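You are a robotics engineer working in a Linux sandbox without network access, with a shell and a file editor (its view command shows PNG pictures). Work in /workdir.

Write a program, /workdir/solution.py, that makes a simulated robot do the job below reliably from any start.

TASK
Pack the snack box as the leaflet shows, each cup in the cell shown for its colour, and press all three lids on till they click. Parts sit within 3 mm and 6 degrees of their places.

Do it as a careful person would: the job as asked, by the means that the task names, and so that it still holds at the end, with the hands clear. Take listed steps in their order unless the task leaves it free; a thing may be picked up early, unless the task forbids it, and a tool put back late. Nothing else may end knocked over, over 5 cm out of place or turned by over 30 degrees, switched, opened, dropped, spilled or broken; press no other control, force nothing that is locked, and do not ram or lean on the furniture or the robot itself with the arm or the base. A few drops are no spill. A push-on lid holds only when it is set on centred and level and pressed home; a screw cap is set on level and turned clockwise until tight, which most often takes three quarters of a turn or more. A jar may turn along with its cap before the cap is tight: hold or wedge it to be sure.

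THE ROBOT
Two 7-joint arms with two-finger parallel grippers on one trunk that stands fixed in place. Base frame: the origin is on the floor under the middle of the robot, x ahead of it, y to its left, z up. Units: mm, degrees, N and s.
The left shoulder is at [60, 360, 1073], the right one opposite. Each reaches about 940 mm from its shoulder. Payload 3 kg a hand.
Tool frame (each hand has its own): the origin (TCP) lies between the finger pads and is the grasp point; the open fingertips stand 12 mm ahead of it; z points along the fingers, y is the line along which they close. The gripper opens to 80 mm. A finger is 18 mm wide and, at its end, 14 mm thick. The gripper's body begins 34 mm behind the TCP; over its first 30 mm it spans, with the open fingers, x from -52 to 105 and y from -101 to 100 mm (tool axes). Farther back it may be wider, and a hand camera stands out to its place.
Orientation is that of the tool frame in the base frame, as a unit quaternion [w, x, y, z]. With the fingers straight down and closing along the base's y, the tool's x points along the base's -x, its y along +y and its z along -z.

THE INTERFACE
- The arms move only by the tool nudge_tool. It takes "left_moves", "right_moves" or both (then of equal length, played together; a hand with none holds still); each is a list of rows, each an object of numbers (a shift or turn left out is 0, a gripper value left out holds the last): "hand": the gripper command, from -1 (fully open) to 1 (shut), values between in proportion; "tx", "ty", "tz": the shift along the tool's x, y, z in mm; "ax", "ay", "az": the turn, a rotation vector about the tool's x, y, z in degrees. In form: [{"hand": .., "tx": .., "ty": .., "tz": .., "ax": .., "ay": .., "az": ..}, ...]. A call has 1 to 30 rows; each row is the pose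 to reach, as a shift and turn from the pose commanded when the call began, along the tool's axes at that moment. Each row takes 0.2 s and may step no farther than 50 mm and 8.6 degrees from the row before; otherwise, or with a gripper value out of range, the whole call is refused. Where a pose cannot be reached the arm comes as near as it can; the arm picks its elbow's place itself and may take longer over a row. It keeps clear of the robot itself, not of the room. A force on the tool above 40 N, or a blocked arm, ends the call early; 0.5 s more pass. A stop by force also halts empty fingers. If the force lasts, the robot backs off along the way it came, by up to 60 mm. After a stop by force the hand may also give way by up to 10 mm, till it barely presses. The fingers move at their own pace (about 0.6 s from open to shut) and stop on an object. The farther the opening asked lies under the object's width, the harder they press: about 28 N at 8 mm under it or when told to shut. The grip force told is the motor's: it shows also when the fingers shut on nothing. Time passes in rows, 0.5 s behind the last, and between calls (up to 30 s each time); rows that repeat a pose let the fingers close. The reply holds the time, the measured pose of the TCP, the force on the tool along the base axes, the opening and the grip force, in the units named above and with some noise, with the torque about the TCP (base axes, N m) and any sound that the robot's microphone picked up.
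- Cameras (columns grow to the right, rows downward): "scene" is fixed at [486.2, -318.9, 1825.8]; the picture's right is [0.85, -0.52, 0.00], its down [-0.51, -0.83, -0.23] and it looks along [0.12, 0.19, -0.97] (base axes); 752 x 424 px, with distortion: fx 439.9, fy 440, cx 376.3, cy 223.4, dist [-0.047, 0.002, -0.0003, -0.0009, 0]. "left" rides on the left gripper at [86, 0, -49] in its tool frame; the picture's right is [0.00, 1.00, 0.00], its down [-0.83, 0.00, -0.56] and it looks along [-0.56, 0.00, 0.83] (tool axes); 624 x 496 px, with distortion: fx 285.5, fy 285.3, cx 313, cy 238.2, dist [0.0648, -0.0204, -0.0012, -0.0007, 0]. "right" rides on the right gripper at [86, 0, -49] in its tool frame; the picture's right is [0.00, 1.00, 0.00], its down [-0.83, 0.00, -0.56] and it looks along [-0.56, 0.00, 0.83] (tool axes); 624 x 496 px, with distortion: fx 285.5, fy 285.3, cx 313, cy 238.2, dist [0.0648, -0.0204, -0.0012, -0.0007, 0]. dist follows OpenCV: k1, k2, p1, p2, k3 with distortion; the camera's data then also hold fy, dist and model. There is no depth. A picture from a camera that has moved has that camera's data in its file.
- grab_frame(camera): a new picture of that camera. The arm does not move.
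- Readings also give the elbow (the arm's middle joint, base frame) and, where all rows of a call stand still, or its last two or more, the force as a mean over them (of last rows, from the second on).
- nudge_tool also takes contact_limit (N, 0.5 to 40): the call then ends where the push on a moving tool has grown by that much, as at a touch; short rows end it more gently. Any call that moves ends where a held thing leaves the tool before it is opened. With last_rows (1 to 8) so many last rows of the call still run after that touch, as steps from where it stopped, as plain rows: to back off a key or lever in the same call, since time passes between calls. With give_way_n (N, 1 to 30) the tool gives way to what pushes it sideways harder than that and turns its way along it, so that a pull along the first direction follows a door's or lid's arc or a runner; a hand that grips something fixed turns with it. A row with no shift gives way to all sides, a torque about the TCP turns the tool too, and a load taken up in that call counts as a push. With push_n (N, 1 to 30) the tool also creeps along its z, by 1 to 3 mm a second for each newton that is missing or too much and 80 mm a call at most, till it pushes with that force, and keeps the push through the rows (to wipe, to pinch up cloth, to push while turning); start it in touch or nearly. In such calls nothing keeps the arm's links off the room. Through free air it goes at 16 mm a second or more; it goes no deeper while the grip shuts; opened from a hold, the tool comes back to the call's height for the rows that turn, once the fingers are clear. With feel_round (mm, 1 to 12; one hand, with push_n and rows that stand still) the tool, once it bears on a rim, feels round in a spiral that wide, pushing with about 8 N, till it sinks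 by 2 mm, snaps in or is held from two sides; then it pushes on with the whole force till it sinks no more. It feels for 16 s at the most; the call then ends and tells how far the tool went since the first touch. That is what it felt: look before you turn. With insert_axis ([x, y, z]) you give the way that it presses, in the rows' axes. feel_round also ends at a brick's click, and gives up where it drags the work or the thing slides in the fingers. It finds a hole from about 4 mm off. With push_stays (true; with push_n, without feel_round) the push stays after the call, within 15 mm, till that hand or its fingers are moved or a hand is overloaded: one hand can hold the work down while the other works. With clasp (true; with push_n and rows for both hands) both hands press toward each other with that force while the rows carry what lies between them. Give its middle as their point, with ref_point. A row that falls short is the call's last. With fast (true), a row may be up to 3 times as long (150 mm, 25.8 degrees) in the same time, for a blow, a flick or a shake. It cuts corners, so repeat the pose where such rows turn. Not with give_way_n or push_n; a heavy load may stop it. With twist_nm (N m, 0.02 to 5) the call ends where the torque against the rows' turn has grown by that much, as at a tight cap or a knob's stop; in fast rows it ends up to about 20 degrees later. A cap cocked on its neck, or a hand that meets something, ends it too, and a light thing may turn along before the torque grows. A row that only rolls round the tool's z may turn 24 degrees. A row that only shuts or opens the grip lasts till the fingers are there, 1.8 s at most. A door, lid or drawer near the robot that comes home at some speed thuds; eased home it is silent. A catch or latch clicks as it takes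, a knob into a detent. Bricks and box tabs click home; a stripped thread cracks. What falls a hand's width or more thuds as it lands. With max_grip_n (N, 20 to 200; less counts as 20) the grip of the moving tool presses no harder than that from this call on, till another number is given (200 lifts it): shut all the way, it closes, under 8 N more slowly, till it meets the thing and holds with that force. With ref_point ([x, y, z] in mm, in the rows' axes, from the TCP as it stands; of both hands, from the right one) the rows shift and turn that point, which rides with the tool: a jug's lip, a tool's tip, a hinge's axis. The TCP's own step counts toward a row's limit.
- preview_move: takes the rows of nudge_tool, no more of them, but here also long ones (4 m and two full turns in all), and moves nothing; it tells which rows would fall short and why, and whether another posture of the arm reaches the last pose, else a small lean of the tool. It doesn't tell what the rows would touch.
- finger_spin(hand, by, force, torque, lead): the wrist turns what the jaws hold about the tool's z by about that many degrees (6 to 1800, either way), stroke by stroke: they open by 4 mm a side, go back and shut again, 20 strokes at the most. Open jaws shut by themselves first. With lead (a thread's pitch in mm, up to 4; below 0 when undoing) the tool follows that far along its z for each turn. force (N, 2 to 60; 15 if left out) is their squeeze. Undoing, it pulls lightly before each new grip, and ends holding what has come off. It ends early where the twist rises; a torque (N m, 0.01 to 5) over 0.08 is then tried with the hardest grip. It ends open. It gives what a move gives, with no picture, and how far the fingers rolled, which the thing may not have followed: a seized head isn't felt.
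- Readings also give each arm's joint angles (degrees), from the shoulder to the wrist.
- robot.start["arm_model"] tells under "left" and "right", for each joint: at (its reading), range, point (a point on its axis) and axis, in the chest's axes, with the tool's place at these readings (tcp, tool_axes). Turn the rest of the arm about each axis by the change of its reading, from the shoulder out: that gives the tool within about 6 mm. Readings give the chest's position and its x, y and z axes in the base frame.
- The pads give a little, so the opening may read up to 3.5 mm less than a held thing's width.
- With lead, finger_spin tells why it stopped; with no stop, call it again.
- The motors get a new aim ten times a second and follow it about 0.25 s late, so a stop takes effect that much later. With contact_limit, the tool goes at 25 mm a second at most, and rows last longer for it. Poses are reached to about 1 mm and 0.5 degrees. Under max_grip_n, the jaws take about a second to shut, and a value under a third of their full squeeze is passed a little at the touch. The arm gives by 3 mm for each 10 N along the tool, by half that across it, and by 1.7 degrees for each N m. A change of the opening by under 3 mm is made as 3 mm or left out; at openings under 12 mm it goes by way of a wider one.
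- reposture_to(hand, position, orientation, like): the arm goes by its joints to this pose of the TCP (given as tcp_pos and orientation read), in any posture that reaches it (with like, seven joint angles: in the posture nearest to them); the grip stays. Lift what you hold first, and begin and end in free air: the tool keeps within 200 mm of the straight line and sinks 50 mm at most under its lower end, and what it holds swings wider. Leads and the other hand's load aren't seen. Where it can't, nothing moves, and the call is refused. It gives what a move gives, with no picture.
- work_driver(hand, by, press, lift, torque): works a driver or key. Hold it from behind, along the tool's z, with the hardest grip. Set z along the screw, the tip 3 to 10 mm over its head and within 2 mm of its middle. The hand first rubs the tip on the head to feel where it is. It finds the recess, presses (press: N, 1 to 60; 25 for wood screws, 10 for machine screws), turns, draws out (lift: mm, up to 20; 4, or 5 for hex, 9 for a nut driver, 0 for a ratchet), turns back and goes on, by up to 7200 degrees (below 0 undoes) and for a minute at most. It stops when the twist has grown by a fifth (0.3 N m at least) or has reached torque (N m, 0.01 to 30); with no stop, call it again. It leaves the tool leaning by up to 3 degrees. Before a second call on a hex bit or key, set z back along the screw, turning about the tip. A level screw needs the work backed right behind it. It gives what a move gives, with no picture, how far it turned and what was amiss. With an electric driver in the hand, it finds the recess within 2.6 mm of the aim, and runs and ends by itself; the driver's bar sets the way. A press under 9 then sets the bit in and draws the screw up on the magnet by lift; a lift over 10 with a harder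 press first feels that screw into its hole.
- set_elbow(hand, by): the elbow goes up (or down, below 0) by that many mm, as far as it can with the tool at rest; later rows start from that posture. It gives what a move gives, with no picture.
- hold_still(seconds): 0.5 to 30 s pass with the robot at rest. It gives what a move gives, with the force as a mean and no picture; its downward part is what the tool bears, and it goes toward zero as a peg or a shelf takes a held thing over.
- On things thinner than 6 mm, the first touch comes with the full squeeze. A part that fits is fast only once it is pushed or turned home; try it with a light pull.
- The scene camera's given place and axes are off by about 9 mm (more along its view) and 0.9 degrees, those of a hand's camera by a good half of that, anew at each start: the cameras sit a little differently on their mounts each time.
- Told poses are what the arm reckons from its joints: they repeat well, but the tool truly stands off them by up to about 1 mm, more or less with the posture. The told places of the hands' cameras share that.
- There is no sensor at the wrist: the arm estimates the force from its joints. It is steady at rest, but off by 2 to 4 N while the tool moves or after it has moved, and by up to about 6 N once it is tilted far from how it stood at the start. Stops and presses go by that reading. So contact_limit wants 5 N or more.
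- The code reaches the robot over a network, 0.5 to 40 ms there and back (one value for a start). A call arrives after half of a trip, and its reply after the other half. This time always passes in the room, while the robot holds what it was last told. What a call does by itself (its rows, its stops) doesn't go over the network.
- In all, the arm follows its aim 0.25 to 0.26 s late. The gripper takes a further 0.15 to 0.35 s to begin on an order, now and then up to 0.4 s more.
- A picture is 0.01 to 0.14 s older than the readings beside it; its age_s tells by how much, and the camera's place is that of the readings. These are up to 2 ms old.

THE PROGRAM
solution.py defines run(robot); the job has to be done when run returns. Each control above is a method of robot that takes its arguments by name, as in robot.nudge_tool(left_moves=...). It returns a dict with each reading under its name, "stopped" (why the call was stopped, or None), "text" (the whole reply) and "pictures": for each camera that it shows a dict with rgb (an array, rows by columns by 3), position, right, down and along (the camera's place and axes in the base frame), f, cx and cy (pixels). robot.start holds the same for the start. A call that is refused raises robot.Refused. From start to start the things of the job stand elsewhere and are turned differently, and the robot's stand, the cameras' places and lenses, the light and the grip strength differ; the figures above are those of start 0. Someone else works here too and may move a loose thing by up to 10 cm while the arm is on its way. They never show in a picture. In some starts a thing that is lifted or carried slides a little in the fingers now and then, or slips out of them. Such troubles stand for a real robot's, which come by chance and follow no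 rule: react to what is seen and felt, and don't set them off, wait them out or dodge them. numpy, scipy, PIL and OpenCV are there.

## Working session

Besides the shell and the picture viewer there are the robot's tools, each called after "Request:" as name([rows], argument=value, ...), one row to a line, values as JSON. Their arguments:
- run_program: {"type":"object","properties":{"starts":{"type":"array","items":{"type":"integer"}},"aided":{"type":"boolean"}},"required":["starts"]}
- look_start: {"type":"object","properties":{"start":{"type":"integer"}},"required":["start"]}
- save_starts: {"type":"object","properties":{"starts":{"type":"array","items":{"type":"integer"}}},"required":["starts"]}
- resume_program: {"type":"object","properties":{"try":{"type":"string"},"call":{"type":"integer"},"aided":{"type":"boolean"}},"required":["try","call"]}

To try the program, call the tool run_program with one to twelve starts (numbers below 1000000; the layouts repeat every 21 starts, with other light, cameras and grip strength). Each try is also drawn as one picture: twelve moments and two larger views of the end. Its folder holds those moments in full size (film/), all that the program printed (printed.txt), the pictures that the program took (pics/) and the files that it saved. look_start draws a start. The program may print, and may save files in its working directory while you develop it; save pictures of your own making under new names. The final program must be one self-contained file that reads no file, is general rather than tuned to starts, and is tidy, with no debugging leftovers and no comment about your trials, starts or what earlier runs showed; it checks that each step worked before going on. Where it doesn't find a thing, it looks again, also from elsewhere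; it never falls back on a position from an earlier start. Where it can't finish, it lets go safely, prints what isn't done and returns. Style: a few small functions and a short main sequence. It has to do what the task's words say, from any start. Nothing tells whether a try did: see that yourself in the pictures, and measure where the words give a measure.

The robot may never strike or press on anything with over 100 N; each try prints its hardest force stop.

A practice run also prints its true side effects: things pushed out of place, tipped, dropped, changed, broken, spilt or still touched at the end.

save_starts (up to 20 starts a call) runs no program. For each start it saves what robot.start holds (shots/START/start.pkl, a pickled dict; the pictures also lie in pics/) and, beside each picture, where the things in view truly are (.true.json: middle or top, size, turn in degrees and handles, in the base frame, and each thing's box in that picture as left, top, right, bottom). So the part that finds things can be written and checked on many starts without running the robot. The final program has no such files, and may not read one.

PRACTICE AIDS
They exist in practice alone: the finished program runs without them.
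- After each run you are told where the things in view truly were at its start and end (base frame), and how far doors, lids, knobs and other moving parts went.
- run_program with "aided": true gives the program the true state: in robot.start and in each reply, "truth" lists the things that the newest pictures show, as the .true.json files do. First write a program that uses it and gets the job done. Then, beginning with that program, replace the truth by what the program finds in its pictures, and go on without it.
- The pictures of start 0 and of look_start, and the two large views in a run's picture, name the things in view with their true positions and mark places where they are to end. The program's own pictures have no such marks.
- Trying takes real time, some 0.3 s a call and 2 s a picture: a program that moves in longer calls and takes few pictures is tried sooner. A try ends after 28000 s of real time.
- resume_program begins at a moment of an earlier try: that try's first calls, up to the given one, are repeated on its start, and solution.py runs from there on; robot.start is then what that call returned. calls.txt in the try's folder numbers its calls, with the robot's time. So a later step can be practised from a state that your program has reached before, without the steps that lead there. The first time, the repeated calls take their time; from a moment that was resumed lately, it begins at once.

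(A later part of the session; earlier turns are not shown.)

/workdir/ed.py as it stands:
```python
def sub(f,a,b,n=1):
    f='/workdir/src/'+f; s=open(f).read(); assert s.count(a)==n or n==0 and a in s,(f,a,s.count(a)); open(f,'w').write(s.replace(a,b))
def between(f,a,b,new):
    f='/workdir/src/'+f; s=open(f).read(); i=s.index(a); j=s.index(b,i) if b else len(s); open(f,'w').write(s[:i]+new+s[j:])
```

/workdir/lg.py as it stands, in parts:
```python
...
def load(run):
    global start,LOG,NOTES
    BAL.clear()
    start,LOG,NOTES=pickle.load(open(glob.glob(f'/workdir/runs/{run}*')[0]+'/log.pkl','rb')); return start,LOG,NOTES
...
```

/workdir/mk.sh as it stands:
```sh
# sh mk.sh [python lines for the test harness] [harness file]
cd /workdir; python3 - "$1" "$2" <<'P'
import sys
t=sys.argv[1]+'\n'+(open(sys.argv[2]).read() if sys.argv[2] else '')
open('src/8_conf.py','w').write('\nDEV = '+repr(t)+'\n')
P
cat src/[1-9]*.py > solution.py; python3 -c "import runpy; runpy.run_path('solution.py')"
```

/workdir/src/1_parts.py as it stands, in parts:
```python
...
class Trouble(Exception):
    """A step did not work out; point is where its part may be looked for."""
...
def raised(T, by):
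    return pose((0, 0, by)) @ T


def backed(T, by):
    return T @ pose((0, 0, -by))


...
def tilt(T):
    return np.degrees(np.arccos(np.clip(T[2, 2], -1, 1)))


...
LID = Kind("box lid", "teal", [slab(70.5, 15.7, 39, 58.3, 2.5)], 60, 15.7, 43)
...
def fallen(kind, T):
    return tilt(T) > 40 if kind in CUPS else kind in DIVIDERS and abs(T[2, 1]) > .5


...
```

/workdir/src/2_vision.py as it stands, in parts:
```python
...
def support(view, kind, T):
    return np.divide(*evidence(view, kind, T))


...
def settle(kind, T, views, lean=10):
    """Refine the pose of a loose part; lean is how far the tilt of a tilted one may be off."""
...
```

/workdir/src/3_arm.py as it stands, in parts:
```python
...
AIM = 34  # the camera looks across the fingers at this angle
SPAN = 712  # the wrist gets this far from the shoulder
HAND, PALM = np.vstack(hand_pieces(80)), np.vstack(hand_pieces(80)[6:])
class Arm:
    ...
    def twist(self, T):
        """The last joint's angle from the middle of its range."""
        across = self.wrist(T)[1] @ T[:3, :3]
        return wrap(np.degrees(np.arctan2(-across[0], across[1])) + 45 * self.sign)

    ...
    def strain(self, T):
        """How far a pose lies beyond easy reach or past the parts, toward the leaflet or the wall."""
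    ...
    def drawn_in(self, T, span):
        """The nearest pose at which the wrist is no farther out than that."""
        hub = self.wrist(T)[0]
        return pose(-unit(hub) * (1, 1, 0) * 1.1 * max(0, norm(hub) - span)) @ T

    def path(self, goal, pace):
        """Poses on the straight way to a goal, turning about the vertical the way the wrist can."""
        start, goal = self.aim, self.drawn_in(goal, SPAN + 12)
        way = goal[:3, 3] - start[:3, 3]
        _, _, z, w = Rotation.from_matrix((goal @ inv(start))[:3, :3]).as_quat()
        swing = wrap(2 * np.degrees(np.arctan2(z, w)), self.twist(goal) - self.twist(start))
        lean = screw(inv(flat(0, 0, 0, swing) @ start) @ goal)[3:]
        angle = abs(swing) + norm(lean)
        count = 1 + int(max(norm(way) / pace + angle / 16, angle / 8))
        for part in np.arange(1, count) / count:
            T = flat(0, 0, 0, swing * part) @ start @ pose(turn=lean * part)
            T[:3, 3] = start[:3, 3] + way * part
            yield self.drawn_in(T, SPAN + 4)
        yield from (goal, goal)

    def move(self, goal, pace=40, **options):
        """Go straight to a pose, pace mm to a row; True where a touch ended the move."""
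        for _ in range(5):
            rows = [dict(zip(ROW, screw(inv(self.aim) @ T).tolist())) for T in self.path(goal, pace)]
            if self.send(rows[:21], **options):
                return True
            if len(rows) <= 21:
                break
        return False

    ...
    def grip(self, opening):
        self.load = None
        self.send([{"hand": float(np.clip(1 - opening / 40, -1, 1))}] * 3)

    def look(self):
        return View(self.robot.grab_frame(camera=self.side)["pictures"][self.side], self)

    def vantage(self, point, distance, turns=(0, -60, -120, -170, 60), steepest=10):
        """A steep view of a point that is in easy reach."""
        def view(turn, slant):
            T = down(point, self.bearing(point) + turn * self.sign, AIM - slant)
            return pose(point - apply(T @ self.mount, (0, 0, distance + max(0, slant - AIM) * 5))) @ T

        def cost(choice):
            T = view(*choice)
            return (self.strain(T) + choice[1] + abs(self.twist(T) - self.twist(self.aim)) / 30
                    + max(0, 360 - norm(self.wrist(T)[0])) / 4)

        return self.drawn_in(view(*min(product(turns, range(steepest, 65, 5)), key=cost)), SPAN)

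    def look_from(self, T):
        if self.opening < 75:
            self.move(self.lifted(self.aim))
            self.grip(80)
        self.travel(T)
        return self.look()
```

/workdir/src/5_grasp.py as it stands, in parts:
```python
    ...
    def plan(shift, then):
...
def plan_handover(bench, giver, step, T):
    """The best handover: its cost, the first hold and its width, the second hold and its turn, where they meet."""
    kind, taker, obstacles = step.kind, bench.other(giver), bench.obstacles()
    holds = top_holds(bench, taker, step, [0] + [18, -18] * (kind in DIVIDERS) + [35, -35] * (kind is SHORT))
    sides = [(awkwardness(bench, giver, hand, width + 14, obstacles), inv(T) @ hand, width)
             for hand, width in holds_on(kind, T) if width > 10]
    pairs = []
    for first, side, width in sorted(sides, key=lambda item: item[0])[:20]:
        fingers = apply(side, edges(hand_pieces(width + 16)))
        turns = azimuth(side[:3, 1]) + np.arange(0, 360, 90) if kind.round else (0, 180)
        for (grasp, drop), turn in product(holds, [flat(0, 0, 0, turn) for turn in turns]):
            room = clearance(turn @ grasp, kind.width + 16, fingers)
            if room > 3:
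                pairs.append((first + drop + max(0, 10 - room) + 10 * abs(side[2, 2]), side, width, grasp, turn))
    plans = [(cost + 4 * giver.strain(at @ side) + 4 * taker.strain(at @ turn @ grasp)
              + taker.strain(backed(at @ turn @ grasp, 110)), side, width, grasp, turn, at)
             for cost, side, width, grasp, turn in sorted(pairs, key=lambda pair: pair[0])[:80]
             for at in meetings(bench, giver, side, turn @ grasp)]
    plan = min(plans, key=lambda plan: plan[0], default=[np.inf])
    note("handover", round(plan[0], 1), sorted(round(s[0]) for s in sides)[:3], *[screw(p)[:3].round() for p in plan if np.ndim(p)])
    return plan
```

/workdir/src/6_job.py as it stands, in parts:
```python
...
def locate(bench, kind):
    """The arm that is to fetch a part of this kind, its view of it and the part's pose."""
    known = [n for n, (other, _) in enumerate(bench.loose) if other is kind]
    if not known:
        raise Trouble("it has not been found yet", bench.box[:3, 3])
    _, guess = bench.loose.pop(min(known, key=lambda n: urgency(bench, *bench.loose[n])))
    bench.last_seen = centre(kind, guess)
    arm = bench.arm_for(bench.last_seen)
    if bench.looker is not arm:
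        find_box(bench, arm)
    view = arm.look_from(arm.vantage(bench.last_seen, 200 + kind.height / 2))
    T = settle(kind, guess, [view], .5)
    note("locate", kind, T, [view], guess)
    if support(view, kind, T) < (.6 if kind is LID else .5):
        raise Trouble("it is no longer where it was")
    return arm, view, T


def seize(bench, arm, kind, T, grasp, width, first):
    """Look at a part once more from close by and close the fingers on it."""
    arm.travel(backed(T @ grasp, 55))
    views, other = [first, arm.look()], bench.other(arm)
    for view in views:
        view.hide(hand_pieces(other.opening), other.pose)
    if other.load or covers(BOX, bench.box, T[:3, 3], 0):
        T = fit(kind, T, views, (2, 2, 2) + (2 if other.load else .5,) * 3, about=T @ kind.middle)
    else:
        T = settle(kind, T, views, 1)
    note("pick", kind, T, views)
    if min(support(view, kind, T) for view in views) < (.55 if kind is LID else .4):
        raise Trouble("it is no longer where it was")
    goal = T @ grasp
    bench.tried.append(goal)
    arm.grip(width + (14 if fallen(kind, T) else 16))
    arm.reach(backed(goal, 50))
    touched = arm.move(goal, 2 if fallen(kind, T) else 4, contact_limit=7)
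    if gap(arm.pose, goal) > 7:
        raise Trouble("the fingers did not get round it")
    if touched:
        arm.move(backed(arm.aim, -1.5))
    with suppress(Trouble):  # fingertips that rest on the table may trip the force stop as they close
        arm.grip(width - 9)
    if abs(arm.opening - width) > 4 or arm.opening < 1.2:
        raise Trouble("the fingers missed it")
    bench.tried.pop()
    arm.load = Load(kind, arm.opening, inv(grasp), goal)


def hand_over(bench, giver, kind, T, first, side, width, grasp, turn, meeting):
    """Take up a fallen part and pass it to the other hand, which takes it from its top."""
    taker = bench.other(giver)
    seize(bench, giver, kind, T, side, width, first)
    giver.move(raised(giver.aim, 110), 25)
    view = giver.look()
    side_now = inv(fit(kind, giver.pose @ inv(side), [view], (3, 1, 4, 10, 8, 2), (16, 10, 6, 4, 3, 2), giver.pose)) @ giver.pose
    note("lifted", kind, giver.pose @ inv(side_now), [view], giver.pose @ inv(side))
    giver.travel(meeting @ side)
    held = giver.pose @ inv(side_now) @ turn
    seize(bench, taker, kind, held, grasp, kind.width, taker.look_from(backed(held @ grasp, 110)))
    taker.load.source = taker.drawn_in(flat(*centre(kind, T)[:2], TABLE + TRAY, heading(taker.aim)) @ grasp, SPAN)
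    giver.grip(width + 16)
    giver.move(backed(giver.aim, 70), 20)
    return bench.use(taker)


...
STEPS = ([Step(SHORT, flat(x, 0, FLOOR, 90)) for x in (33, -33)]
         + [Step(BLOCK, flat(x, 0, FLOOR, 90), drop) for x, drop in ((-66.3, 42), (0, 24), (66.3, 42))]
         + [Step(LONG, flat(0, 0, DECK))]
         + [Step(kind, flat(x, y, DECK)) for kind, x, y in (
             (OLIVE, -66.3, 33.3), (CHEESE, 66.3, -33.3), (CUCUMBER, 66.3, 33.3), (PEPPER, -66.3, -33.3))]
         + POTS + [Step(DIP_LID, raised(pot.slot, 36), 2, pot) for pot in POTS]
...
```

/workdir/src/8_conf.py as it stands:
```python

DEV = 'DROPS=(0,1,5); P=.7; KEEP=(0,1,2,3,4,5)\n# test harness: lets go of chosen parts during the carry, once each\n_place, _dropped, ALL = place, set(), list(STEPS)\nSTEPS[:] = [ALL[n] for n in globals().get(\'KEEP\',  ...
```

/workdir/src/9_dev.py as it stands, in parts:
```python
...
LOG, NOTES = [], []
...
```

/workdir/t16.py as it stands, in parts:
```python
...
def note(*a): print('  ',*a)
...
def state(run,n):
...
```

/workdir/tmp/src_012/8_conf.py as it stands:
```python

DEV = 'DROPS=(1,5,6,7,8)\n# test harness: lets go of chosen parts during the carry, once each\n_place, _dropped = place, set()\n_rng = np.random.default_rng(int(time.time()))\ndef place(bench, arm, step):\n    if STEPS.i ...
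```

View /workdir/tmp/a.jpg

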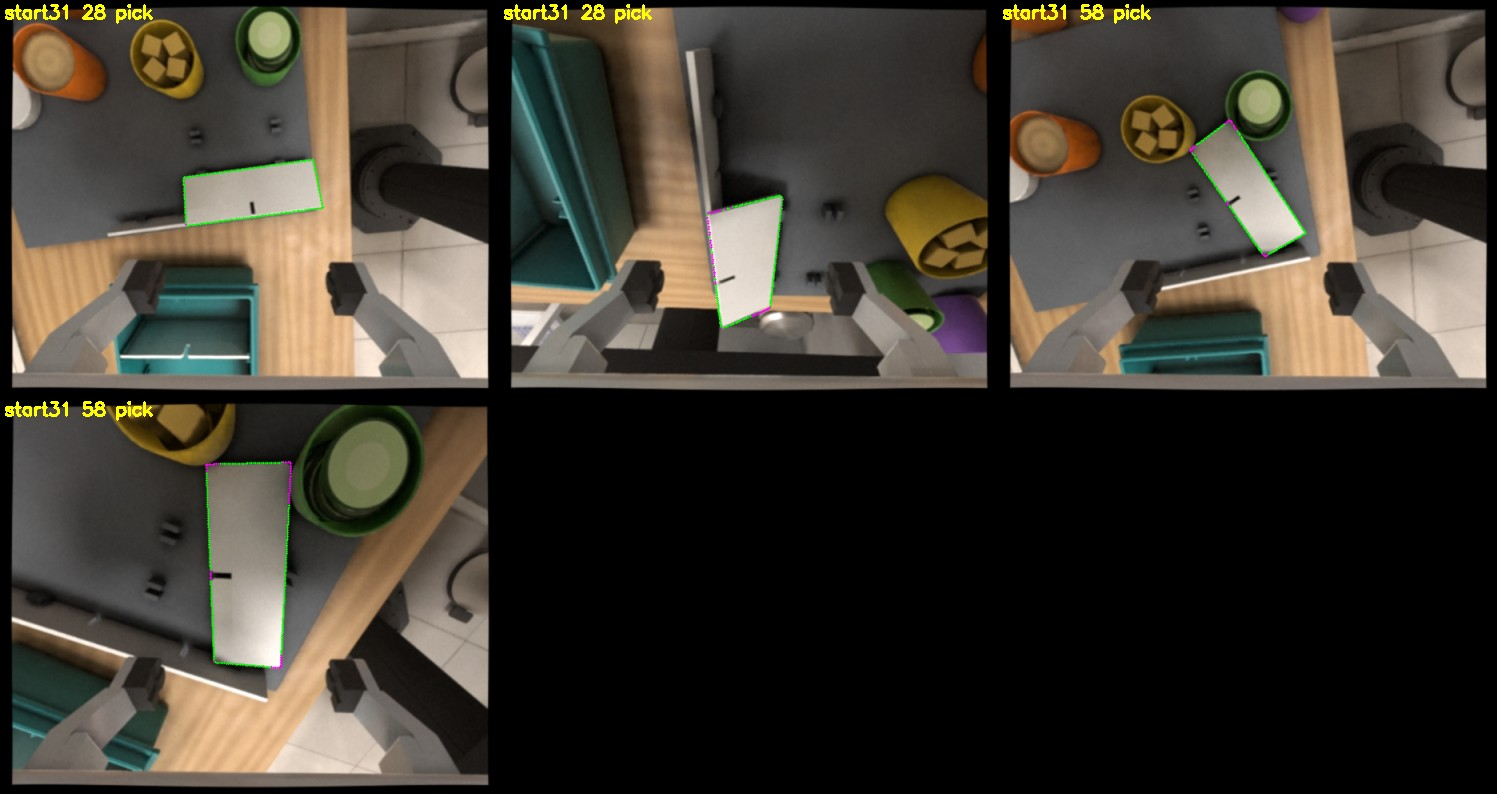

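```bash
cd /workdir && cat > tmp/e.py <<'E'
from ed import *
sub('6_job.py','''    view = arm.look_from(arm.vantage(bench.last_seen, 200 + kind.height / 2))
    T = settle(kind, guess, [view], .5)
    note("locate", kind, T, [view], guess)
    if support(view, kind, T) < (.6 if kind is LID else .5):
        raise Trouble("it is no longer where it was")
    return arm, view, T
''','''    for turns in [TURNS] + [(50,), (0,), (-60,)] * (tilt(guess) > 20):
        view = arm.look_from(arm.vantage(bench.last_seen, 200 + kind.height / 2, turns))
        T = settle(kind, guess, [view], .5)
        note("locate", kind, T, [view], guess)
        if support(view, kind, T) > (.6 if kind is LID else .5):
            return arm, view, T
    raise Trouble("it is no longer where it was")
''')
sub('6_job.py','''< (.55 if kind is LID else .4):''','''< (.55 if kind is LID else .4 if tilt(T) < 20 else .25):''')
sub('6_job.py','''    with suppress(Trouble):  # fingertips that rest on the table may trip the force stop as they close
        arm.grip(width - 9)
    if abs(arm.opening - width) > 4 or arm.opening < 1.2:
''','''    slack = 8 if fallen(kind, T) else 4
    with suppress(Trouble):  # fingertips that rest on the table may trip the force stop as they close
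        arm.grip(width - slack - 5)
    if abs(arm.opening - width) > slack or arm.opening < 1.2:
''')
sub('6_job.py','''    giver.move(raised(giver.aim, 110), 25)
    view = giver.look()
''','''    bench.tried.append(giver.aim)
    giver.move(raised(giver.aim, 110), 25)
    view = giver.look()
''')
sub('3_arm.py','turns=(0, -60, -120, -170, 60)','turns=TURNS')
sub('3_arm.py','''SPAN = 712''','''TURNS = (0, -60, -120, -170, 60)  # ways to look, from the arm's own bearing
SPAN = 712''')
sub('5_grasp.py','''              + taker.strain(backed(at @ turn @ grasp, 110)), side, width, grasp, turn, at)
''','''              + taker.strain(backed(at @ turn @ grasp, 110))
              + max(0, abs(giver.twist(at @ side) - giver.twist(T @ side)) - 90) / 5, side, width, grasp, turn, at)
''')
E
python3 tmp/e.py; cat > tmp/x.py <<'E'
from t16 import *
import t16
for a in sys.argv[1:]:
    run=a; start,LOG,NOTES=load(run)
    ns=[i for i,n in enumerate(NOTES) if n[0]=='locate' and fallen(KINDS[n[1]],n[2])][:2]
    for n in ns:
        b,kind,T,views=state(run,n); arm=b.left if T[1,3]>b.box[1,3] else b.right
        step=[s for s in STEPS if s.kind is kind][-1]
        p=plan_handover(b,arm,step,T)
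        if len(p)>1:
            c,side,w,grasp,turn,at=p
            arm.aim=raised(T@side,110)
            print(run,n,kind.name,round(c),'twist',round(arm.twist(T@side)),round(arm.twist(at@side)),'path strain',round(max(arm.strain(P) for P in arm.path(at@side,25))))
E
python3 tmp/x.py $(ls runs | grep -E "^02[01]") 2>&1 | grep -v handover
```

```text
020_start22 26 short divider 151 twist -64 -8 path strain 0
020_start22 29 short divider 163 twist -54 -26 path strain 0
020_start29 24 short divider 281 twist -80 -39 path strain 0
020_start29 33 short divider 295 twist -80 -41 path strain 0
020_start34 20 short divider 162 twist -50 -34 path strain 0
020_start34 24 short divider 157 twist -50 -34 path strain 0
020_start40 35 short divider 197 twist 111 129 path strain 0
021_start24 18 short divider 216 twist -67 -35 path strain 0
021_start24 27 short divider 213 twist -66 -51 path strain 0
021_start26 27 short divider 16 twist 120 -13 path strain 0
021_start27 22 short divider 240 twist -35 -42 path strain 0
021_start27 27 short divider 52 twist -37 -42 path strain 0
021_start28 27 short divider 90 twist -51 136 path strain 94
021_start31 27 short divider 18 twist 115 115 path strain 0
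021_start32 34 short divider 13 twist 93 -21 path strain 0
```

```bash
cd /workdir && cat > tmp/e.py <<'E'
from ed import *
sub('5_grasp.py','''              + taker.strain(backed(at @ turn @ grasp, 110))
              + max(0, abs(giver.twist(at @ side) - giver.twist(T @ side)) - 90) / 5, side, width, grasp, turn, at)
''','''              + taker.strain(backed(at @ turn @ grasp, 110)), side, width, grasp, turn, at)
''')
sub('5_grasp.py','''    plan = min(plans, key=lambda plan: plan[0], default=[np.inf])
''','''    plan = min(sorted(plans, key=lambda plan: plan[0])[:300], default=[np.inf], key=lambda plan: plan[0] + max(
        giver.strain(P) for P in giver.path(raised(T @ plan[1], 110), plan[-1] @ plan[1], 100)))
''')
sub('3_arm.py','''    def path(self, goal, pace):''','''    def path(self, start, goal, pace):''')
sub('3_arm.py','''        start, goal = self.aim, self.drawn_in(goal, SPAN + 12)
''','''        goal = self.drawn_in(goal, SPAN + 12)
''')
sub('3_arm.py','self.path(goal, pace)]','self.path(self.aim, goal, pace)]')
E
python3 tmp/e.py; sed -i 's/arm.path(arm.lifted/arm.path(arm.aim, arm.lifted/g' drop.txt; sed -i 's/arm.path(at@side,25)/arm.path(arm.aim,at@side,25)/' tmp/x.py; time python3 tmp/x.py $(ls runs | grep -E "^021") 2>&1 | grep -v handover
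```

```text
021_start24 18 short divider 216 twist -67 -35 path strain 0
021_start24 27 short divider 213 twist -66 -51 path strain 0
021_start26 27 short divider 8 twist 120 -39 path strain 0
021_start27 22 short divider 240 twist -35 -42 path strain 0
021_start27 27 short divider 52 twist -37 -42 path strain 0
021_start28 27 short divider 83 twist -51 133 path strain 7
021_start31 27 short divider 18 twist 115 115 path strain 0
021_start32 34 short divider 8 twist 93 -28 path strain 0
real	0m56.193s
user	0m54.845s
sys	0m0.891s
```

```bash
cd /workdir && grep -h -o -E "Stopped, as [^.]*" runs/01[5-9]*/printed.txt runs/02*/printed.txt | sort | uniq -c; grep -l Traceback runs/*/printed.txt | tail -5; sh mk.sh; cat src/8_conf.py
```

```text
      1 Stopped, as it found no way there; nothing moved
      1 Stopped, as the box lid could not be packed
      2 Stopped, as the cooling block could not be packed
      2 Stopped, as the cooling block is not to be seen
      1 Stopped, as the cucumber cup could not be packed
      1 Stopped, as the dip lid could not be packed
      1 Stopped, as the hands cannot get at the cooling block
      1 Stopped, as the hands cannot get at the dip lid
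      1 Stopped, as the hands cannot get at the long divider
      7 Stopped, as the hands cannot get at the short divider
      1 Stopped, as the long divider could not be packed
      1 Stopped, as the olive cup could not be packed
      1 Stopped, as the olive cup is not to be seen
      5 Stopped, as the short divider could not be packed
runs/007_start1/printed.txt
runs/008_start0/printed.txt
runs/008_start19/printed.txt
runs/008_start5/printed.txt
runs/016_start39/printed.txt

DEV = '\n'
```

Request:
run_program(starts=[44,45,46,47,48,49,50,51,52,53,54,55], aided=true)

```text
start 44: the program ran to its end; ended at 115 s after 76 calls; force stops 0; side effects: none; picture: runs/022_start44/film.png
truly, at the start (base frame, mm): snack box middle [662.0, 85.0, 767.0], turned -101.0 degrees; cooling block middle [562.0, 459.0, 758.0], turned -59.0 degrees; cooling block middle [568.0, 353.0, 758.0], turned -90.0 degrees; cooling block middle [569.0, 265.0, 758.0], turned -90.0 degrees; short divider middle [560.0, -145.0, 772.0], turned 0.0 degrees; short divider middle [560.0, -185.0, 772.0], turned 0.0 degrees; long divider middle [600.0, -105.0, 762.0], turned 0.0 degrees; pepper cup middle [606.0, -330.0, 770.0], turned -90.0 degrees; cucumber cup middle [705.0, -149.0, 770.0], turned -2.0 degrees; cheese cup middle [606.0, -247.0, 770.0], turned -90.0 degrees; olive cup middle [467.0, -257.0, 766.0], turned -121.0 degrees; hummus pot middle [674.0, -223.0, 770.0], turned 91.0 degrees; hummus pot middle [690.0, -330.0, 770.0], turned -90.0 degrees; dip lid middle [889.0, -263.0, 746.0], turned 10.0 degrees; dip lid middle [826.0, -350.0, 751.0], turned 99.0 degrees; snack box lid middle [750.0, 355.0, 778.0], turned 84.0 degrees
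truly, at the end (base frame, mm): snack box middle [629.0, 54.0, 767.0], turned -101.0 degrees; cooling block middle [562.0, 459.0, 758.0], turned -59.0 degrees; cooling block middle [568.0, 353.0, 758.0], turned -90.0 degrees; cooling block middle [569.0, 265.0, 758.0], turned -90.0 degrees; short divider middle [560.0, -145.0, 772.0], turned 0.0 degrees; short divider middle [560.0, -185.0, 772.0], turned 0.0 degrees; long divider middle [600.0, -105.0, 762.0], turned 0.0 degrees; pepper cup middle [606.0, -330.0, 770.0], turned -90.0 degrees; cucumber cup middle [705.0, -149.0, 770.0], turned -2.0 degrees; cheese cup middle [606.0, -247.0, 770.0], turned -90.0 degrees; olive cup middle [467.0, -257.0, 766.0], turned -121.0 degrees; hummus pot middle [674.0, -223.0, 770.0], turned 91.0 degrees; hummus pot middle [690.0, -330.0, 770.0], turned -90.0 degrees; dip lid middle [889.0, -263.0, 746.0], turned 10.0 degrees; dip lid middle [826.0, -350.0, 751.0], turned 99.0 degrees; snack box lid middle [750.0, 355.0, 778.0], turned 84.0 degrees

start 45: the program ran to its end; ended at 92 s after 63 calls; force stops 0; side effects: none; picture: runs/022_start45/film.png
truly, at the start (base frame, mm): snack box middle [604.0, 59.0, 767.0], turned -179.0 degrees; cooling block middle [453.0, 443.0, 758.0], turned -90.0 degrees; cooling block middle [453.0, 355.0, 758.0], turned -90.0 degrees; cooling block middle [391.0, 221.0, 757.0], turned -13.0 degrees; short divider middle [440.0, -168.0, 772.0], turned 4.0 degrees; short divider middle [443.0, -207.0, 772.0], turned 4.0 degrees; long divider middle [477.0, -125.0, 762.0], turned 4.0 degrees; pepper cup middle [498.0, -349.0, 770.0], turned -86.0 degrees; cucumber cup middle [409.0, -272.0, 770.0], turned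 -86.0 degrees; cheese cup middle [493.0, -266.0, 770.0], turned -86.0 degrees; olive cup middle [414.0, -355.0, 770.0], turned -86.0 degrees; hummus pot middle [564.0, -192.0, 770.0], turned -98.0 degrees; hummus pot middle [572.0, -294.0, 770.0], turned -130.0 degrees; dip lid middle [709.0, -256.0, 752.0], turned 169.0 degrees; dip lid middle [669.0, -338.0, 754.0], turned -86.0 degrees; snack box lid middle [625.0, 355.0, 778.0], turned -90.0 degrees
truly, at the end (base frame, mm): snack box middle [604.0, 59.0, 767.0], turned -179.0 degrees; cooling block middle [453.0, 443.0, 758.0], turned -90.0 degrees; cooling block middle [453.0, 355.0, 758.0], turned -90.0 degrees; cooling block middle [391.0, 221.0, 757.0], turned -13.0 degrees; short divider middle [440.0, -168.0, 772.0], turned 4.0 degrees; short divider middle [443.0, -207.0, 772.0], turned 4.0 degrees; long divider middle [477.0, -125.0, 762.0], turned 4.0 degrees; pepper cup middle [498.0, -349.0, 770.0], turned -86.0 degrees; cucumber cup middle [409.0, -272.0, 770.0], turned -86.0 degrees; cheese cup middle [493.0, -266.0, 770.0], turned -86.0 degrees; hummus pot middle [564.0, -192.0, 770.0], turned -98.0 degrees; hummus pot middle [572.0, -294.0, 770.0], turned -130.0 degrees; snack box lid middle [625.0, 355.0, 778.0], turned -90.0 degrees; snack box lid board middle [545.0, 355.0, 744.0], turned -90.0 degrees; snack box leaflet middle [862.0, 94.0, 873.0], turned -88.0 degrees; snack box cup board middle [535.0, -242.0, 749.0], turned -86.0 degrees

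start 46: the program ran to its end; ended at 90 s after 63 calls; force stops 0; side effects: none; picture: runs/022_start46/film.png
truly, at the start (base frame, mm): snack box middle [639.0, 77.0, 767.0], turned -72.0 degrees; cooling block middle [522.0, 455.0, 758.0], turned -87.0 degrees; cooling block middle [553.0, 358.0, 758.0], turned -92.0 degrees; cooling block middle [550.0, 270.0, 758.0], turned -92.0 degrees; short divider middle [545.0, -147.0, 772.0], turned 1.0 degrees; short divider middle [545.0, -187.0, 772.0], turned 1.0 degrees; long divider middle [584.0, -107.0, 762.0], turned 1.0 degrees; pepper cup middle [594.0, -332.0, 770.0], turned -89.0 degrees; cucumber cup middle [659.0, -171.0, 770.0], turned -179.0 degrees; cheese cup middle [592.0, -249.0, 770.0], turned -89.0 degrees; olive cup middle [510.0, -333.0, 770.0], turned -89.0 degrees; hummus pot middle [676.0, -247.0, 770.0], turned -89.0 degrees; hummus pot middle [684.0, -348.0, 770.0], turned 55.0 degrees; dip lid middle [760.0, -226.0, 754.0], turned 53.0 degrees; dip lid middle [765.0, -329.0, 754.0], turned -89.0 degrees; snack box lid middle [725.0, 352.0, 778.0], turned -92.0 degrees
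truly, at the end (base frame, mm): snack box middle [639.0, 77.0, 767.0], turned -72.0 degrees; cooling block middle [522.0, 455.0, 758.0], turned -87.0 degrees; cooling block middle [553.0, 358.0, 758.0], turned -92.0 degrees; cooling block middle [550.0, 270.0, 758.0], turned -92.0 degrees; short divider middle [545.0, -147.0, 772.0], turned 1.0 degrees; short divider middle [545.0, -187.0, 772.0], turned 1.0 degrees; long divider middle [584.0, -107.0, 762.0], turned 1.0 degrees; pepper cup middle [594.0, -332.0, 770.0], turned -89.0 degrees; cucumber cup middle [659.0, -171.0, 770.0], turned -179.0 degrees; cheese cup middle [592.0, -249.0, 770.0], turned -89.0 degrees; hummus pot middle [676.0, -247.0, 770.0], turned -89.0 degrees; snack box lid middle [725.0, 352.0, 778.0], turned -92.0 degrees; snack box lid board middle [645.0, 355.0, 744.0], turned -92.0 degrees; snack box cup board middle [636.0, -226.0, 749.0], turned -89.0 degrees; snack box leaflet middle [994.0, 115.0, 873.0], turned -89.0 degrees; berry jam jar middle [679.0, 735.0, 761.0], turned -81.0 degrees

start 47: the program ran to its end; ended at 125 s after 79 calls; force stops 0; side effects: none; picture: runs/022_start47/film.png
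truly, at the start (base frame, mm): snack box middle [722.0, 107.0, 767.0], turned 178.0 degrees; cooling block middle [674.0, 461.0, 758.0], turned -97.0 degrees; cooling block middle [663.0, 374.0, 758.0], turned -97.0 degrees; cooling block middle [652.0, 286.0, 758.0], turned -97.0 degrees; short divider middle [653.0, -162.0, 772.0], turned 0.0 degrees; short divider middle [653.0, -202.0, 772.0], turned 0.0 degrees; long divider middle [693.0, -122.0, 762.0], turned 0.0 degrees; pepper cup middle [700.0, -347.0, 770.0], turned -90.0 degrees; cucumber cup middle [585.0, -253.0, 770.0], turned -140.0 degrees; cheese cup middle [780.0, -269.0, 770.0], turned 31.0 degrees; olive cup middle [616.0, -347.0, 770.0], turned -90.0 degrees; hummus pot middle [778.0, -174.0, 770.0], turned -68.0 degrees; hummus pot middle [784.0, -347.0, 770.0], turned -90.0 degrees; dip lid middle [876.0, -37.0, 746.0], turned 110.0 degrees; dip lid middle [871.0, -346.0, 754.0], turned -90.0 degrees; snack box lid middle [834.0, 353.0, 778.0], turned -97.0 degrees
truly, at the end (base frame, mm): snack box middle [665.0, 4.0, 767.0], turned 178.0 degrees; cooling block middle [674.0, 461.0, 758.0], turned -97.0 degrees; cooling block middle [663.0, 374.0, 758.0], turned -97.0 degrees; cooling block middle [652.0, 286.0, 758.0], turned -97.0 degrees; short divider middle [653.0, -162.0, 772.0], turned 0.0 degrees; short divider middle [653.0, -202.0, 772.0], turned 0.0 degrees; long divider middle [693.0, -122.0, 762.0], turned 0.0 degrees; cucumber cup middle [585.0, -253.0, 770.0], turned -140.0 degrees; cheese cup middle [780.0, -269.0, 770.0], turned 31.0 degrees; olive cup middle [616.0, -347.0, 770.0], turned -90.0 degrees; hummus pot middle [778.0, -174.0, 770.0], turned -68.0 degrees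; hummus pot middle [784.0, -347.0, 770.0], turned -90.0 degrees; dip lid middle [876.0, -37.0, 746.0], turned 110.0 degrees; dip lid middle [871.0, -346.0, 754.0], turned -90.0 degrees; snack box lid middle [834.0, 353.0, 778.0], turned -97.0 degrees; snack box lid board middle [754.0, 363.0, 744.0], turned -97.0 degrees

start 48: the program ran to its end; ended at 117 s after 77 calls; force stops 0; side effects: none; picture: runs/022_start48/film.png
truly, at the start (base frame, mm): snack box middle [805.0, -49.0, 767.0], turned 17.0 degrees; cooling block middle [645.0, 348.0, 758.0], turned 80.0 degrees; cooling block middle [653.0, 255.0, 758.0], turned -90.0 degrees; cooling block middle [665.0, 151.0, 758.0], turned -59.0 degrees; short divider middle [657.0, -247.0, 772.0], turned -1.0 degrees; short divider middle [656.0, -287.0, 772.0], turned -1.0 degrees; long divider middle [698.0, -207.0, 762.0], turned -1.0 degrees; pepper cup middle [699.0, -433.0, 770.0], turned -91.0 degrees; cucumber cup middle [596.0, -351.0, 770.0], turned 79.0 degrees; cheese cup middle [791.0, -269.0, 770.0], turned 143.0 degrees; olive cup middle [615.0, -431.0, 770.0], turned -91.0 degrees; hummus pot middle [785.0, -351.0, 770.0], turned -91.0 degrees; hummus pot middle [705.0, -354.0, 770.0], turned -115.0 degrees; dip lid middle [871.0, -414.0, 754.0], turned 101.0 degrees; dip lid middle [785.0, -428.0, 754.0], turned -169.0 degrees; snack box lid middle [825.0, 255.0, 778.0], turned -90.0 degrees
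truly, at the end (base frame, mm): snack box middle [665.0, 0.0, 767.0], turned 16.0 degrees; cooling block middle [645.0, 348.0, 758.0], turned 80.0 degrees; cooling block middle [653.0, 255.0, 758.0], turned -90.0 degrees; cooling block middle [665.0, 151.0, 758.0], turned -59.0 degrees; short divider middle [657.0, -247.0, 772.0], turned -1.0 degrees; short divider middle [656.0, -287.0, 772.0], turned -1.0 degrees; long divider middle [698.0, -207.0, 762.0], turned -1.0 degrees; pepper cup middle [699.0, -433.0, 770.0], turned -91.0 degrees; cucumber cup middle [596.0, -351.0, 770.0], turned 79.0 degrees; cheese cup middle [791.0, -269.0, 770.0], turned 143.0 degrees; olive cup middle [615.0, -431.0, 770.0], turned -91.0 degrees; hummus pot middle [785.0, -351.0, 770.0], turned -91.0 degrees; hummus pot middle [705.0, -354.0, 770.0], turned -115.0 degrees; dip lid middle [871.0, -414.0, 754.0], turned 101.0 degrees; dip lid middle [785.0, -428.0, 754.0], turned -169.0 degrees; snack box lid middle [825.0, 255.0, 778.0], turned -90.0 degrees

start 49: the program ran to its end; ended at 111 s after 76 calls; force stops 0; side effects: none; picture: runs/022_start49/film.png
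truly, at the start (base frame, mm): snack box middle [732.0, -69.0, 767.0], turned -166.0 degrees; cooling block middle [644.0, 336.0, 758.0], turned -87.0 degrees; cooling block middle [608.0, 254.0, 758.0], turned -86.0 degrees; cooling block middle [667.0, 125.0, 758.0], turned -178.0 degrees; short divider middle [660.0, -245.0, 772.0], turned 0.0 degrees; short divider middle [660.0, -285.0, 772.0], turned 0.0 degrees; long divider middle [700.0, -205.0, 762.0], turned 0.0 degrees; pepper cup middle [706.0, -430.0, 770.0], turned -90.0 degrees; cucumber cup middle [622.0, -347.0, 770.0], turned -90.0 degrees; cheese cup middle [706.0, -347.0, 770.0], turned -90.0 degrees; olive cup middle [595.0, -433.0, 770.0], turned -34.0 degrees; hummus pot middle [802.0, -324.0, 770.0], turned -165.0 degrees; hummus pot middle [821.0, -438.0, 770.0], turned -159.0 degrees; dip lid middle [937.0, -333.0, 751.0], turned 120.0 degrees; dip lid middle [926.0, -434.0, 752.0], turned 176.0 degrees; snack box lid middle [821.0, 258.0, 778.0], turned -87.0 degrees
truly, at the end (base frame, mm): snack box middle [664.0, -20.0, 767.0], turned -166.0 degrees; cooling block middle [644.0, 336.0, 758.0], turned -87.0 degrees; cooling block middle [608.0, 254.0, 758.0], turned -86.0 degrees; cooling block middle [667.0, 125.0, 758.0], turned -178.0 degrees; short divider middle [660.0, -245.0, 772.0], turned 0.0 degrees; short divider middle [660.0, -285.0, 772.0], turned 0.0 degrees; long divider middle [700.0, -205.0, 762.0], turned 0.0 degrees; pepper cup middle [706.0, -430.0, 770.0], turned -90.0 degrees; cucumber cup middle [622.0, -347.0, 770.0], turned -90.0 degrees; cheese cup middle [706.0, -347.0, 770.0], turned -90.0 degrees; olive cup middle [595.0, -433.0, 770.0], turned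 -34.0 degrees; hummus pot middle [802.0, -324.0, 770.0], turned -165.0 degrees; hummus pot middle [821.0, -438.0, 770.0], turned -159.0 degrees; dip lid middle [937.0, -333.0, 751.0], turned 120.0 degrees; dip lid middle [926.0, -434.0, 752.0], turned 176.0 degrees; snack box lid middle [821.0, 258.0, 778.0], turned -87.0 degrees

start 50: the program ran to its end; ended at 112 s after 77 calls; force stops 0; side effects: none; picture: runs/022_start50/film.png
truly, at the start (base frame, mm): snack box middle [716.0, 8.0, 767.0], turned 6.0 degrees; cooling block middle [585.0, 388.0, 758.0], turned -114.0 degrees; cooling block middle [601.0, 292.0, 758.0], turned -90.0 degrees; cooling block middle [585.0, 173.0, 758.0], turned 45.0 degrees; short divider middle [610.0, -195.0, 772.0], turned 0.0 degrees; short divider middle [610.0, -235.0, 772.0], turned 0.0 degrees; long divider middle [650.0, -155.0, 762.0], turned 0.0 degrees; pepper cup middle [629.0, -395.0, 770.0], turned 118.0 degrees; cucumber cup middle [522.0, -300.0, 767.0], turned -6.0 degrees; cheese cup middle [656.0, -297.0, 770.0], turned -90.0 degrees; olive cup middle [770.0, -208.0, 770.0], turned -130.0 degrees; hummus pot middle [740.0, -297.0, 770.0], turned -90.0 degrees; hummus pot middle [740.0, -380.0, 770.0], turned -90.0 degrees; dip lid middle [862.0, -303.0, 754.0], turned -179.0 degrees; dip lid middle [828.0, -380.0, 754.0], turned -90.0 degrees; snack box lid middle [773.0, 292.0, 778.0], turned -90.0 degrees
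truly, at the end (base frame, mm): snack box middle [656.0, 4.0, 767.0], turned 6.0 degrees; cooling block middle [585.0, 388.0, 758.0], turned -114.0 degrees; cooling block middle [601.0, 292.0, 758.0], turned -90.0 degrees; cooling block middle [585.0, 173.0, 758.0], turned 45.0 degrees; short divider middle [610.0, -195.0, 772.0], turned 0.0 degrees; short divider middle [610.0, -235.0, 772.0], turned 0.0 degrees; long divider middle [650.0, -155.0, 762.0], turned 0.0 degrees; pepper cup middle [629.0, -395.0, 770.0], turned 118.0 degrees; cucumber cup middle [522.0, -300.0, 767.0], turned -6.0 degrees; cheese cup middle [656.0, -297.0, 770.0], turned -90.0 degrees; olive cup middle [770.0, -208.0, 770.0], turned -130.0 degrees; hummus pot middle [740.0, -297.0, 770.0], turned -90.0 degrees; hummus pot middle [740.0, -380.0, 770.0], turned -90.0 degrees; dip lid middle [862.0, -303.0, 754.0], turned -179.0 degrees; dip lid middle [828.0, -380.0, 754.0], turned -90.0 degrees; snack box lid middle [773.0, 292.0, 778.0], turned -90.0 degrees

start 51: the program ran to its end; ended at 114 s after 77 calls; force stops 0; side effects: none; picture: runs/022_start51/film.png
truly, at the start (base frame, mm): snack box middle [677.0, -29.0, 767.0], turned -56.0 degrees; cooling block middle [508.0, 372.0, 758.0], turned -23.0 degrees; cooling block middle [553.0, 255.0, 758.0], turned -90.0 degrees; cooling block middle [496.0, 137.0, 758.0], turned -11.0 degrees; short divider middle [560.0, -245.0, 772.0], turned 0.0 degrees; short divider middle [560.0, -285.0, 772.0], turned 0.0 degrees; long divider middle [600.0, -205.0, 762.0], turned 0.0 degrees; pepper cup middle [643.0, -444.0, 770.0], turned 138.0 degrees; cucumber cup middle [522.0, -347.0, 770.0], turned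 -90.0 degrees; cheese cup middle [666.0, -362.0, 770.0], turned -179.0 degrees; olive cup middle [501.0, -450.0, 770.0], turned -47.0 degrees; hummus pot middle [702.0, -260.0, 770.0], turned -19.0 degrees; hummus pot middle [746.0, -426.0, 770.0], turned 90.0 degrees; dip lid middle [814.0, -344.0, 754.0], turned -98.0 degrees; dip lid middle [824.0, -453.0, 751.0], turned -30.0 degrees; snack box lid middle [725.0, 255.0, 778.0], turned -90.0 degrees
truly, at the end (base frame, mm): snack box middle [638.0, -40.0, 767.0], turned -56.0 degrees; cooling block middle [508.0, 372.0, 758.0], turned -23.0 degrees; cooling block middle [553.0, 255.0, 758.0], turned -90.0 degrees; cooling block middle [496.0, 137.0, 758.0], turned -11.0 degrees; short divider middle [560.0, -245.0, 772.0], turned 0.0 degrees; short divider middle [560.0, -285.0, 772.0], turned 0.0 degrees; long divider middle [600.0, -205.0, 762.0], turned 0.0 degrees; pepper cup middle [643.0, -444.0, 770.0], turned 138.0 degrees; cucumber cup middle [522.0, -347.0, 770.0], turned -90.0 degrees; olive cup middle [501.0, -450.0, 770.0], turned -47.0 degrees; hummus pot middle [702.0, -260.0, 770.0], turned -19.0 degrees; hummus pot middle [746.0, -426.0, 770.0], turned 90.0 degrees; dip lid middle [824.0, -453.0, 751.0], turned -30.0 degrees; snack box lid middle [725.0, 255.0, 778.0], turned -90.0 degrees; snack box lid board middle [645.0, 255.0, 744.0], turned -90.0 degrees; snack box cup board middle [650.0, -325.0, 749.0], turned -90.0 degrees

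start 52: the program ran to its end; ended at 116 s after 77 calls; force stops 0; side effects: none; picture: runs/022_start52/film.png
truly, at the start (base frame, mm): snack box middle [674.0, 60.0, 767.0], turned -96.0 degrees; cooling block middle [569.0, 422.0, 758.0], turned -89.0 degrees; cooling block middle [570.0, 334.0, 758.0], turned -89.0 degrees; cooling block middle [571.0, 246.0, 758.0], turned -89.0 degrees; short divider middle [557.0, -165.0, 772.0], turned 2.0 degrees; short divider middle [558.0, -205.0, 772.0], turned 2.0 degrees; long divider middle [595.0, -123.0, 762.0], turned 2.0 degrees; pepper cup middle [592.0, -351.0, 770.0], turned 11.0 degrees; cucumber cup middle [523.0, -268.0, 770.0], turned -88.0 degrees; cheese cup middle [607.0, -265.0, 770.0], turned -88.0 degrees; olive cup middle [480.0, -351.0, 768.0], turned 57.0 degrees; hummus pot middle [702.0, -273.0, 770.0], turned -179.0 degrees; hummus pot middle [694.0, -345.0, 770.0], turned -88.0 degrees; dip lid middle [778.0, -259.0, 754.0], turned -88.0 degrees; dip lid middle [781.0, -342.0, 754.0], turned -88.0 degrees; snack box lid middle [742.0, 336.0, 778.0], turned -89.0 degrees
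truly, at the end (base frame, mm): snack box middle [642.0, 35.0, 767.0], turned -95.0 degrees; cooling block middle [569.0, 422.0, 758.0], turned -89.0 degrees; cooling block middle [570.0, 334.0, 758.0], turned -89.0 degrees; cooling block middle [571.0, 246.0, 758.0], turned -89.0 degrees; short divider middle [557.0, -165.0, 772.0], turned 2.0 degrees; short divider middle [558.0, -205.0, 772.0], turned 2.0 degrees; long divider middle [595.0, -123.0, 762.0], turned 2.0 degrees; pepper cup middle [592.0, -351.0, 770.0], turned 11.0 degrees; cheese cup middle [607.0, -265.0, 770.0], turned -88.0 degrees; hummus pot middle [702.0, -273.0, 770.0], turned -179.0 degrees; hummus pot middle [694.0, -345.0, 770.0], turned -88.0 degrees; dip lid middle [778.0, -259.0, 754.0], turned -88.0 degrees; dip lid middle [781.0, -342.0, 754.0], turned -88.0 degrees; snack box lid middle [742.0, 336.0, 778.0], turned -89.0 degrees; snack box lid board middle [662.0, 335.0, 744.0], turned -89.0 degrees; snack box leaflet middle [953.0, 74.0, 873.0], turned -91.0 degrees

start 53: the program ran to its end; ended at 117 s after 78 calls; force stops 0; side effects: none; picture: runs/022_start53/film.png
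truly, at the start (base frame, mm): snack box middle [702.0, 63.0, 767.0], turned 82.0 degrees; cooling block middle [630.0, 432.0, 758.0], turned -95.0 degrees; cooling block middle [623.0, 344.0, 758.0], turned -95.0 degrees; cooling block middle [616.0, 256.0, 758.0], turned -95.0 degrees; short divider middle [617.0, -150.0, 772.0], turned 1.0 degrees; short divider middle [618.0, -190.0, 772.0], turned 1.0 degrees; long divider middle [656.0, -109.0, 762.0], turned 1.0 degrees; pepper cup middle [668.0, -333.0, 770.0], turned -89.0 degrees; cucumber cup middle [582.0, -252.0, 770.0], turned -89.0 degrees; cheese cup middle [666.0, -250.0, 770.0], turned -89.0 degrees; olive cup middle [584.0, -335.0, 770.0], turned -89.0 degrees; hummus pot middle [750.0, -248.0, 770.0], turned -89.0 degrees; hummus pot middle [752.0, -331.0, 770.0], turned -89.0 degrees; dip lid middle [832.0, -232.0, 754.0], turned 61.0 degrees; dip lid middle [875.0, -337.0, 752.0], turned 4.0 degrees; snack box lid middle [795.0, 330.0, 778.0], turned -95.0 degrees
truly, at the end (base frame, mm): snack box middle [635.0, 37.0, 767.0], turned 82.0 degrees; cooling block middle [630.0, 432.0, 758.0], turned -95.0 degrees; cooling block middle [623.0, 344.0, 758.0], turned -95.0 degrees; cooling block middle [616.0, 256.0, 758.0], turned -95.0 degrees; short divider middle [617.0, -150.0, 772.0], turned 1.0 degrees; short divider middle [618.0, -190.0, 772.0], turned 1.0 degrees; long divider middle [656.0, -109.0, 762.0], turned 1.0 degrees; pepper cup middle [668.0, -333.0, 770.0], turned -89.0 degrees; cucumber cup middle [582.0, -252.0, 770.0], turned -89.0 degrees; cheese cup middle [666.0, -250.0, 770.0], turned -89.0 degrees; olive cup middle [584.0, -335.0, 770.0], turned -89.0 degrees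; hummus pot middle [750.0, -248.0, 770.0], turned -89.0 degrees; hummus pot middle [752.0, -331.0, 770.0], turned -89.0 degrees; dip lid middle [832.0, -232.0, 754.0], turned 61.0 degrees; dip lid middle [875.0, -337.0, 752.0], turned 4.0 degrees; snack box lid middle [795.0, 330.0, 778.0], turned -95.0 degrees

start 54: the program ran to its end; ended at 93 s after 62 calls; force stops 0; side effects: none; picture: runs/022_start54/film.png
truly, at the start (base frame, mm): snack box middle [518.0, 10.0, 767.0], turned 111.0 degrees; cooling block middle [421.0, 396.0, 758.0], turned -90.0 degrees; cooling block middle [421.0, 308.0, 758.0], turned -90.0 degrees; cooling block middle [421.0, 220.0, 758.0], turned -90.0 degrees; short divider middle [410.0, -195.0, 772.0], turned 0.0 degrees; short divider middle [410.0, -235.0, 772.0], turned 0.0 degrees; long divider middle [450.0, -155.0, 762.0], turned 0.0 degrees; pepper cup middle [461.0, -399.0, 770.0], turned -55.0 degrees; cucumber cup middle [364.0, -288.0, 770.0], turned -85.0 degrees; cheese cup middle [528.0, -213.0, 770.0], turned -70.0 degrees; olive cup middle [357.0, -395.0, 770.0], turned -28.0 degrees; hummus pot middle [527.0, -307.0, 770.0], turned 167.0 degrees; hummus pot middle [540.0, -380.0, 770.0], turned -90.0 degrees; dip lid middle [663.0, -297.0, 754.0], turned -12.0 degrees; dip lid middle [646.0, -398.0, 753.0], turned -101.0 degrees; snack box lid middle [593.0, 307.0, 778.0], turned -90.0 degrees
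truly, at the end (base frame, mm): snack box middle [518.0, 10.0, 767.0], turned 111.0 degrees; cooling block middle [421.0, 396.0, 758.0], turned -90.0 degrees; cooling block middle [421.0, 308.0, 758.0], turned -90.0 degrees; cooling block middle [421.0, 220.0, 758.0], turned -90.0 degrees; short divider middle [410.0, -195.0, 772.0], turned 0.0 degrees; short divider middle [410.0, -235.0, 772.0], turned 0.0 degrees; long divider middle [450.0, -155.0, 762.0], turned 0.0 degrees; pepper cup middle [461.0, -399.0, 770.0], turned -55.0 degrees; cucumber cup middle [364.0, -288.0, 770.0], turned -85.0 degrees; cheese cup middle [528.0, -213.0, 770.0], turned -70.0 degrees; olive cup middle [357.0, -395.0, 770.0], turned -28.0 degrees; hummus pot middle [527.0, -307.0, 770.0], turned 167.0 degrees; hummus pot middle [540.0, -380.0, 770.0], turned -90.0 degrees; dip lid middle [663.0, -297.0, 754.0], turned -12.0 degrees; dip lid middle [646.0, -398.0, 753.0], turned -101.0 degrees; snack box lid middle [593.0, 307.0, 778.0], turned -90.0 degrees

start 55: the program ran to its end; ended at 142 s after 91 calls; force stops 0; side effects: none; picture: runs/022_start55/film.png
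truly, at the start (base frame, mm): snack box middle [719.0, -66.0, 767.0], turned -12.0 degrees; cooling block middle [657.0, 335.0, 758.0], turned -89.0 degrees; cooling block middle [659.0, 247.0, 758.0], turned -89.0 degrees; cooling block middle [661.0, 159.0, 758.0], turned -89.0 degrees; short divider middle [643.0, -265.0, 772.0], turned 2.0 degrees; short divider middle [644.0, -305.0, 772.0], turned 2.0 degrees; long divider middle [681.0, -224.0, 762.0], turned 2.0 degrees; pepper cup middle [784.0, -280.0, 770.0], turned -73.0 degrees; cucumber cup middle [607.0, -368.0, 770.0], turned -88.0 degrees; cheese cup middle [706.0, -366.0, 770.0], turned -88.0 degrees; olive cup middle [610.0, -451.0, 770.0], turned -88.0 degrees; hummus pot middle [694.0, -449.0, 770.0], turned 104.0 degrees; hummus pot middle [778.0, -446.0, 770.0], turned -88.0 degrees; dip lid middle [901.0, -339.0, 754.0], turned -178.0 degrees; dip lid middle [853.0, -469.0, 754.0], turned 16.0 degrees; snack box lid middle [831.0, 251.0, 778.0], turned -89.0 degrees
truly, at the end (base frame, mm): snack box middle [666.0, 6.0, 767.0], turned -12.0 degrees; cooling block middle [657.0, 335.0, 758.0], turned -89.0 degrees; cooling block middle [659.0, 247.0, 758.0], turned -89.0 degrees; cooling block middle [661.0, 159.0, 758.0], turned -89.0 degrees; short divider middle [643.0, -265.0, 772.0], turned 2.0 degrees; short divider middle [644.0, -305.0, 772.0], turned 2.0 degrees; long divider middle [681.0, -224.0, 762.0], turned 2.0 degrees; pepper cup middle [784.0, -280.0, 770.0], turned -73.0 degrees; cucumber cup middle [607.0, -368.0, 770.0], turned -88.0 degrees; cheese cup middle [706.0, -366.0, 770.0], turned -88.0 degrees; olive cup middle [610.0, -451.0, 770.0], turned -88.0 degrees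; hummus pot middle [694.0, -449.0, 770.0], turned 104.0 degrees; hummus pot middle [778.0, -446.0, 770.0], turned -88.0 degrees; dip lid middle [901.0, -339.0, 754.0], turned -178.0 degrees; dip lid middle [853.0, -469.0, 754.0], turned 16.0 degrees; snack box lid middle [831.0, 251.0, 778.0], turned -89.0 degrees
```

```bash
cd /workdir && grep -v '^ *$' runs/022_start44/printed.txt | tail -18 | cut -c1-200; grep -v '^ *$' runs/016_start39/printed.txt | grep -A25 Traceback | cut -c1-200; grep -n TURNS src/*.py
```

```text
[76] loose [('cooling block', '(567.3,353.1,747.9) y0.2 t0.0'), ('cooling block', '(567.5,264.5,746.7) y0.3 t0.0'), ('dip lid', '(888.3,-263.2,739.3) y0.0 t0.0'), ('cheese cup', '(605.6,-247.4,748.6) 
Traceback (most recent call last):
  File "solution.py", line 1433, in run
    _run(Tap(robot))
    ~~~~^^^^^^^^^^^^
  File "solution.py", line 1376, in run
    pack(bench, step)
    ~~~~^^^^^^^^^^^^^
  File "solution.py", line 1348, in pack
    arm = pick(bench, step)
  File "solution.py", line 1176, in pick
    arm, view, T = locate(bench, kind)
                   ~~~~~~^^^^^^^^^^^^^
  File "solution.py", line 1067, in locate
    for turns in [TURNS] + [(50,), (0,), (-60,)] * (tilt(guess) > 20):
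                           ~~~~~~~~~~~~~~~~~~~~~~^~~~~~~~~~~~~~~~~~~~
TypeError: can't multiply sequence by non-int of type 'numpy.bool'
cpu 18.897813602 
Traceback (most recent call last):
  File "solution.py", line 1330, in run
    _run(Tap(robot))
    ~~~~^^^^^^^^^^^^
  File "solution.py", line 1280, in run
    arm.travel(bench.home(arm))
    ~~~~~~~~~~^^^^^^^^^^^^^^^^^
  File "solution.py", line 564, in travel
    self.move(goal, 25 if self.load else 40)
    ~~~~~~~~~^^^^^^^^^^^^^^^^^^^^^^^^^^^^^^^
  File "solution.py", line 543, in move
    if self.send(rows[:21], **options):
       ~~~~~~~~~^^^^^^^^^^^^^^^^^^^^^^
  File "solution.py", line 487, in send
    raise Trouble(stop)
<run_path>.Trouble: stopped in row 2 (right hand): the arm was blocked; the commanded pose is now the measured one
cpu 33.09464335 
src/3_arm.py:7:TURNS = (0, -60, -120, -170, 60)  # ways to look, from the arm's own bearing
src/3_arm.py:148:    def vantage(self, point, distance, turns=TURNS, steepest=10):
src/6_job.py:77:    for turns in [TURNS] + [(50,), (0,), (-60,)] * (tilt(guess) > 20):
```

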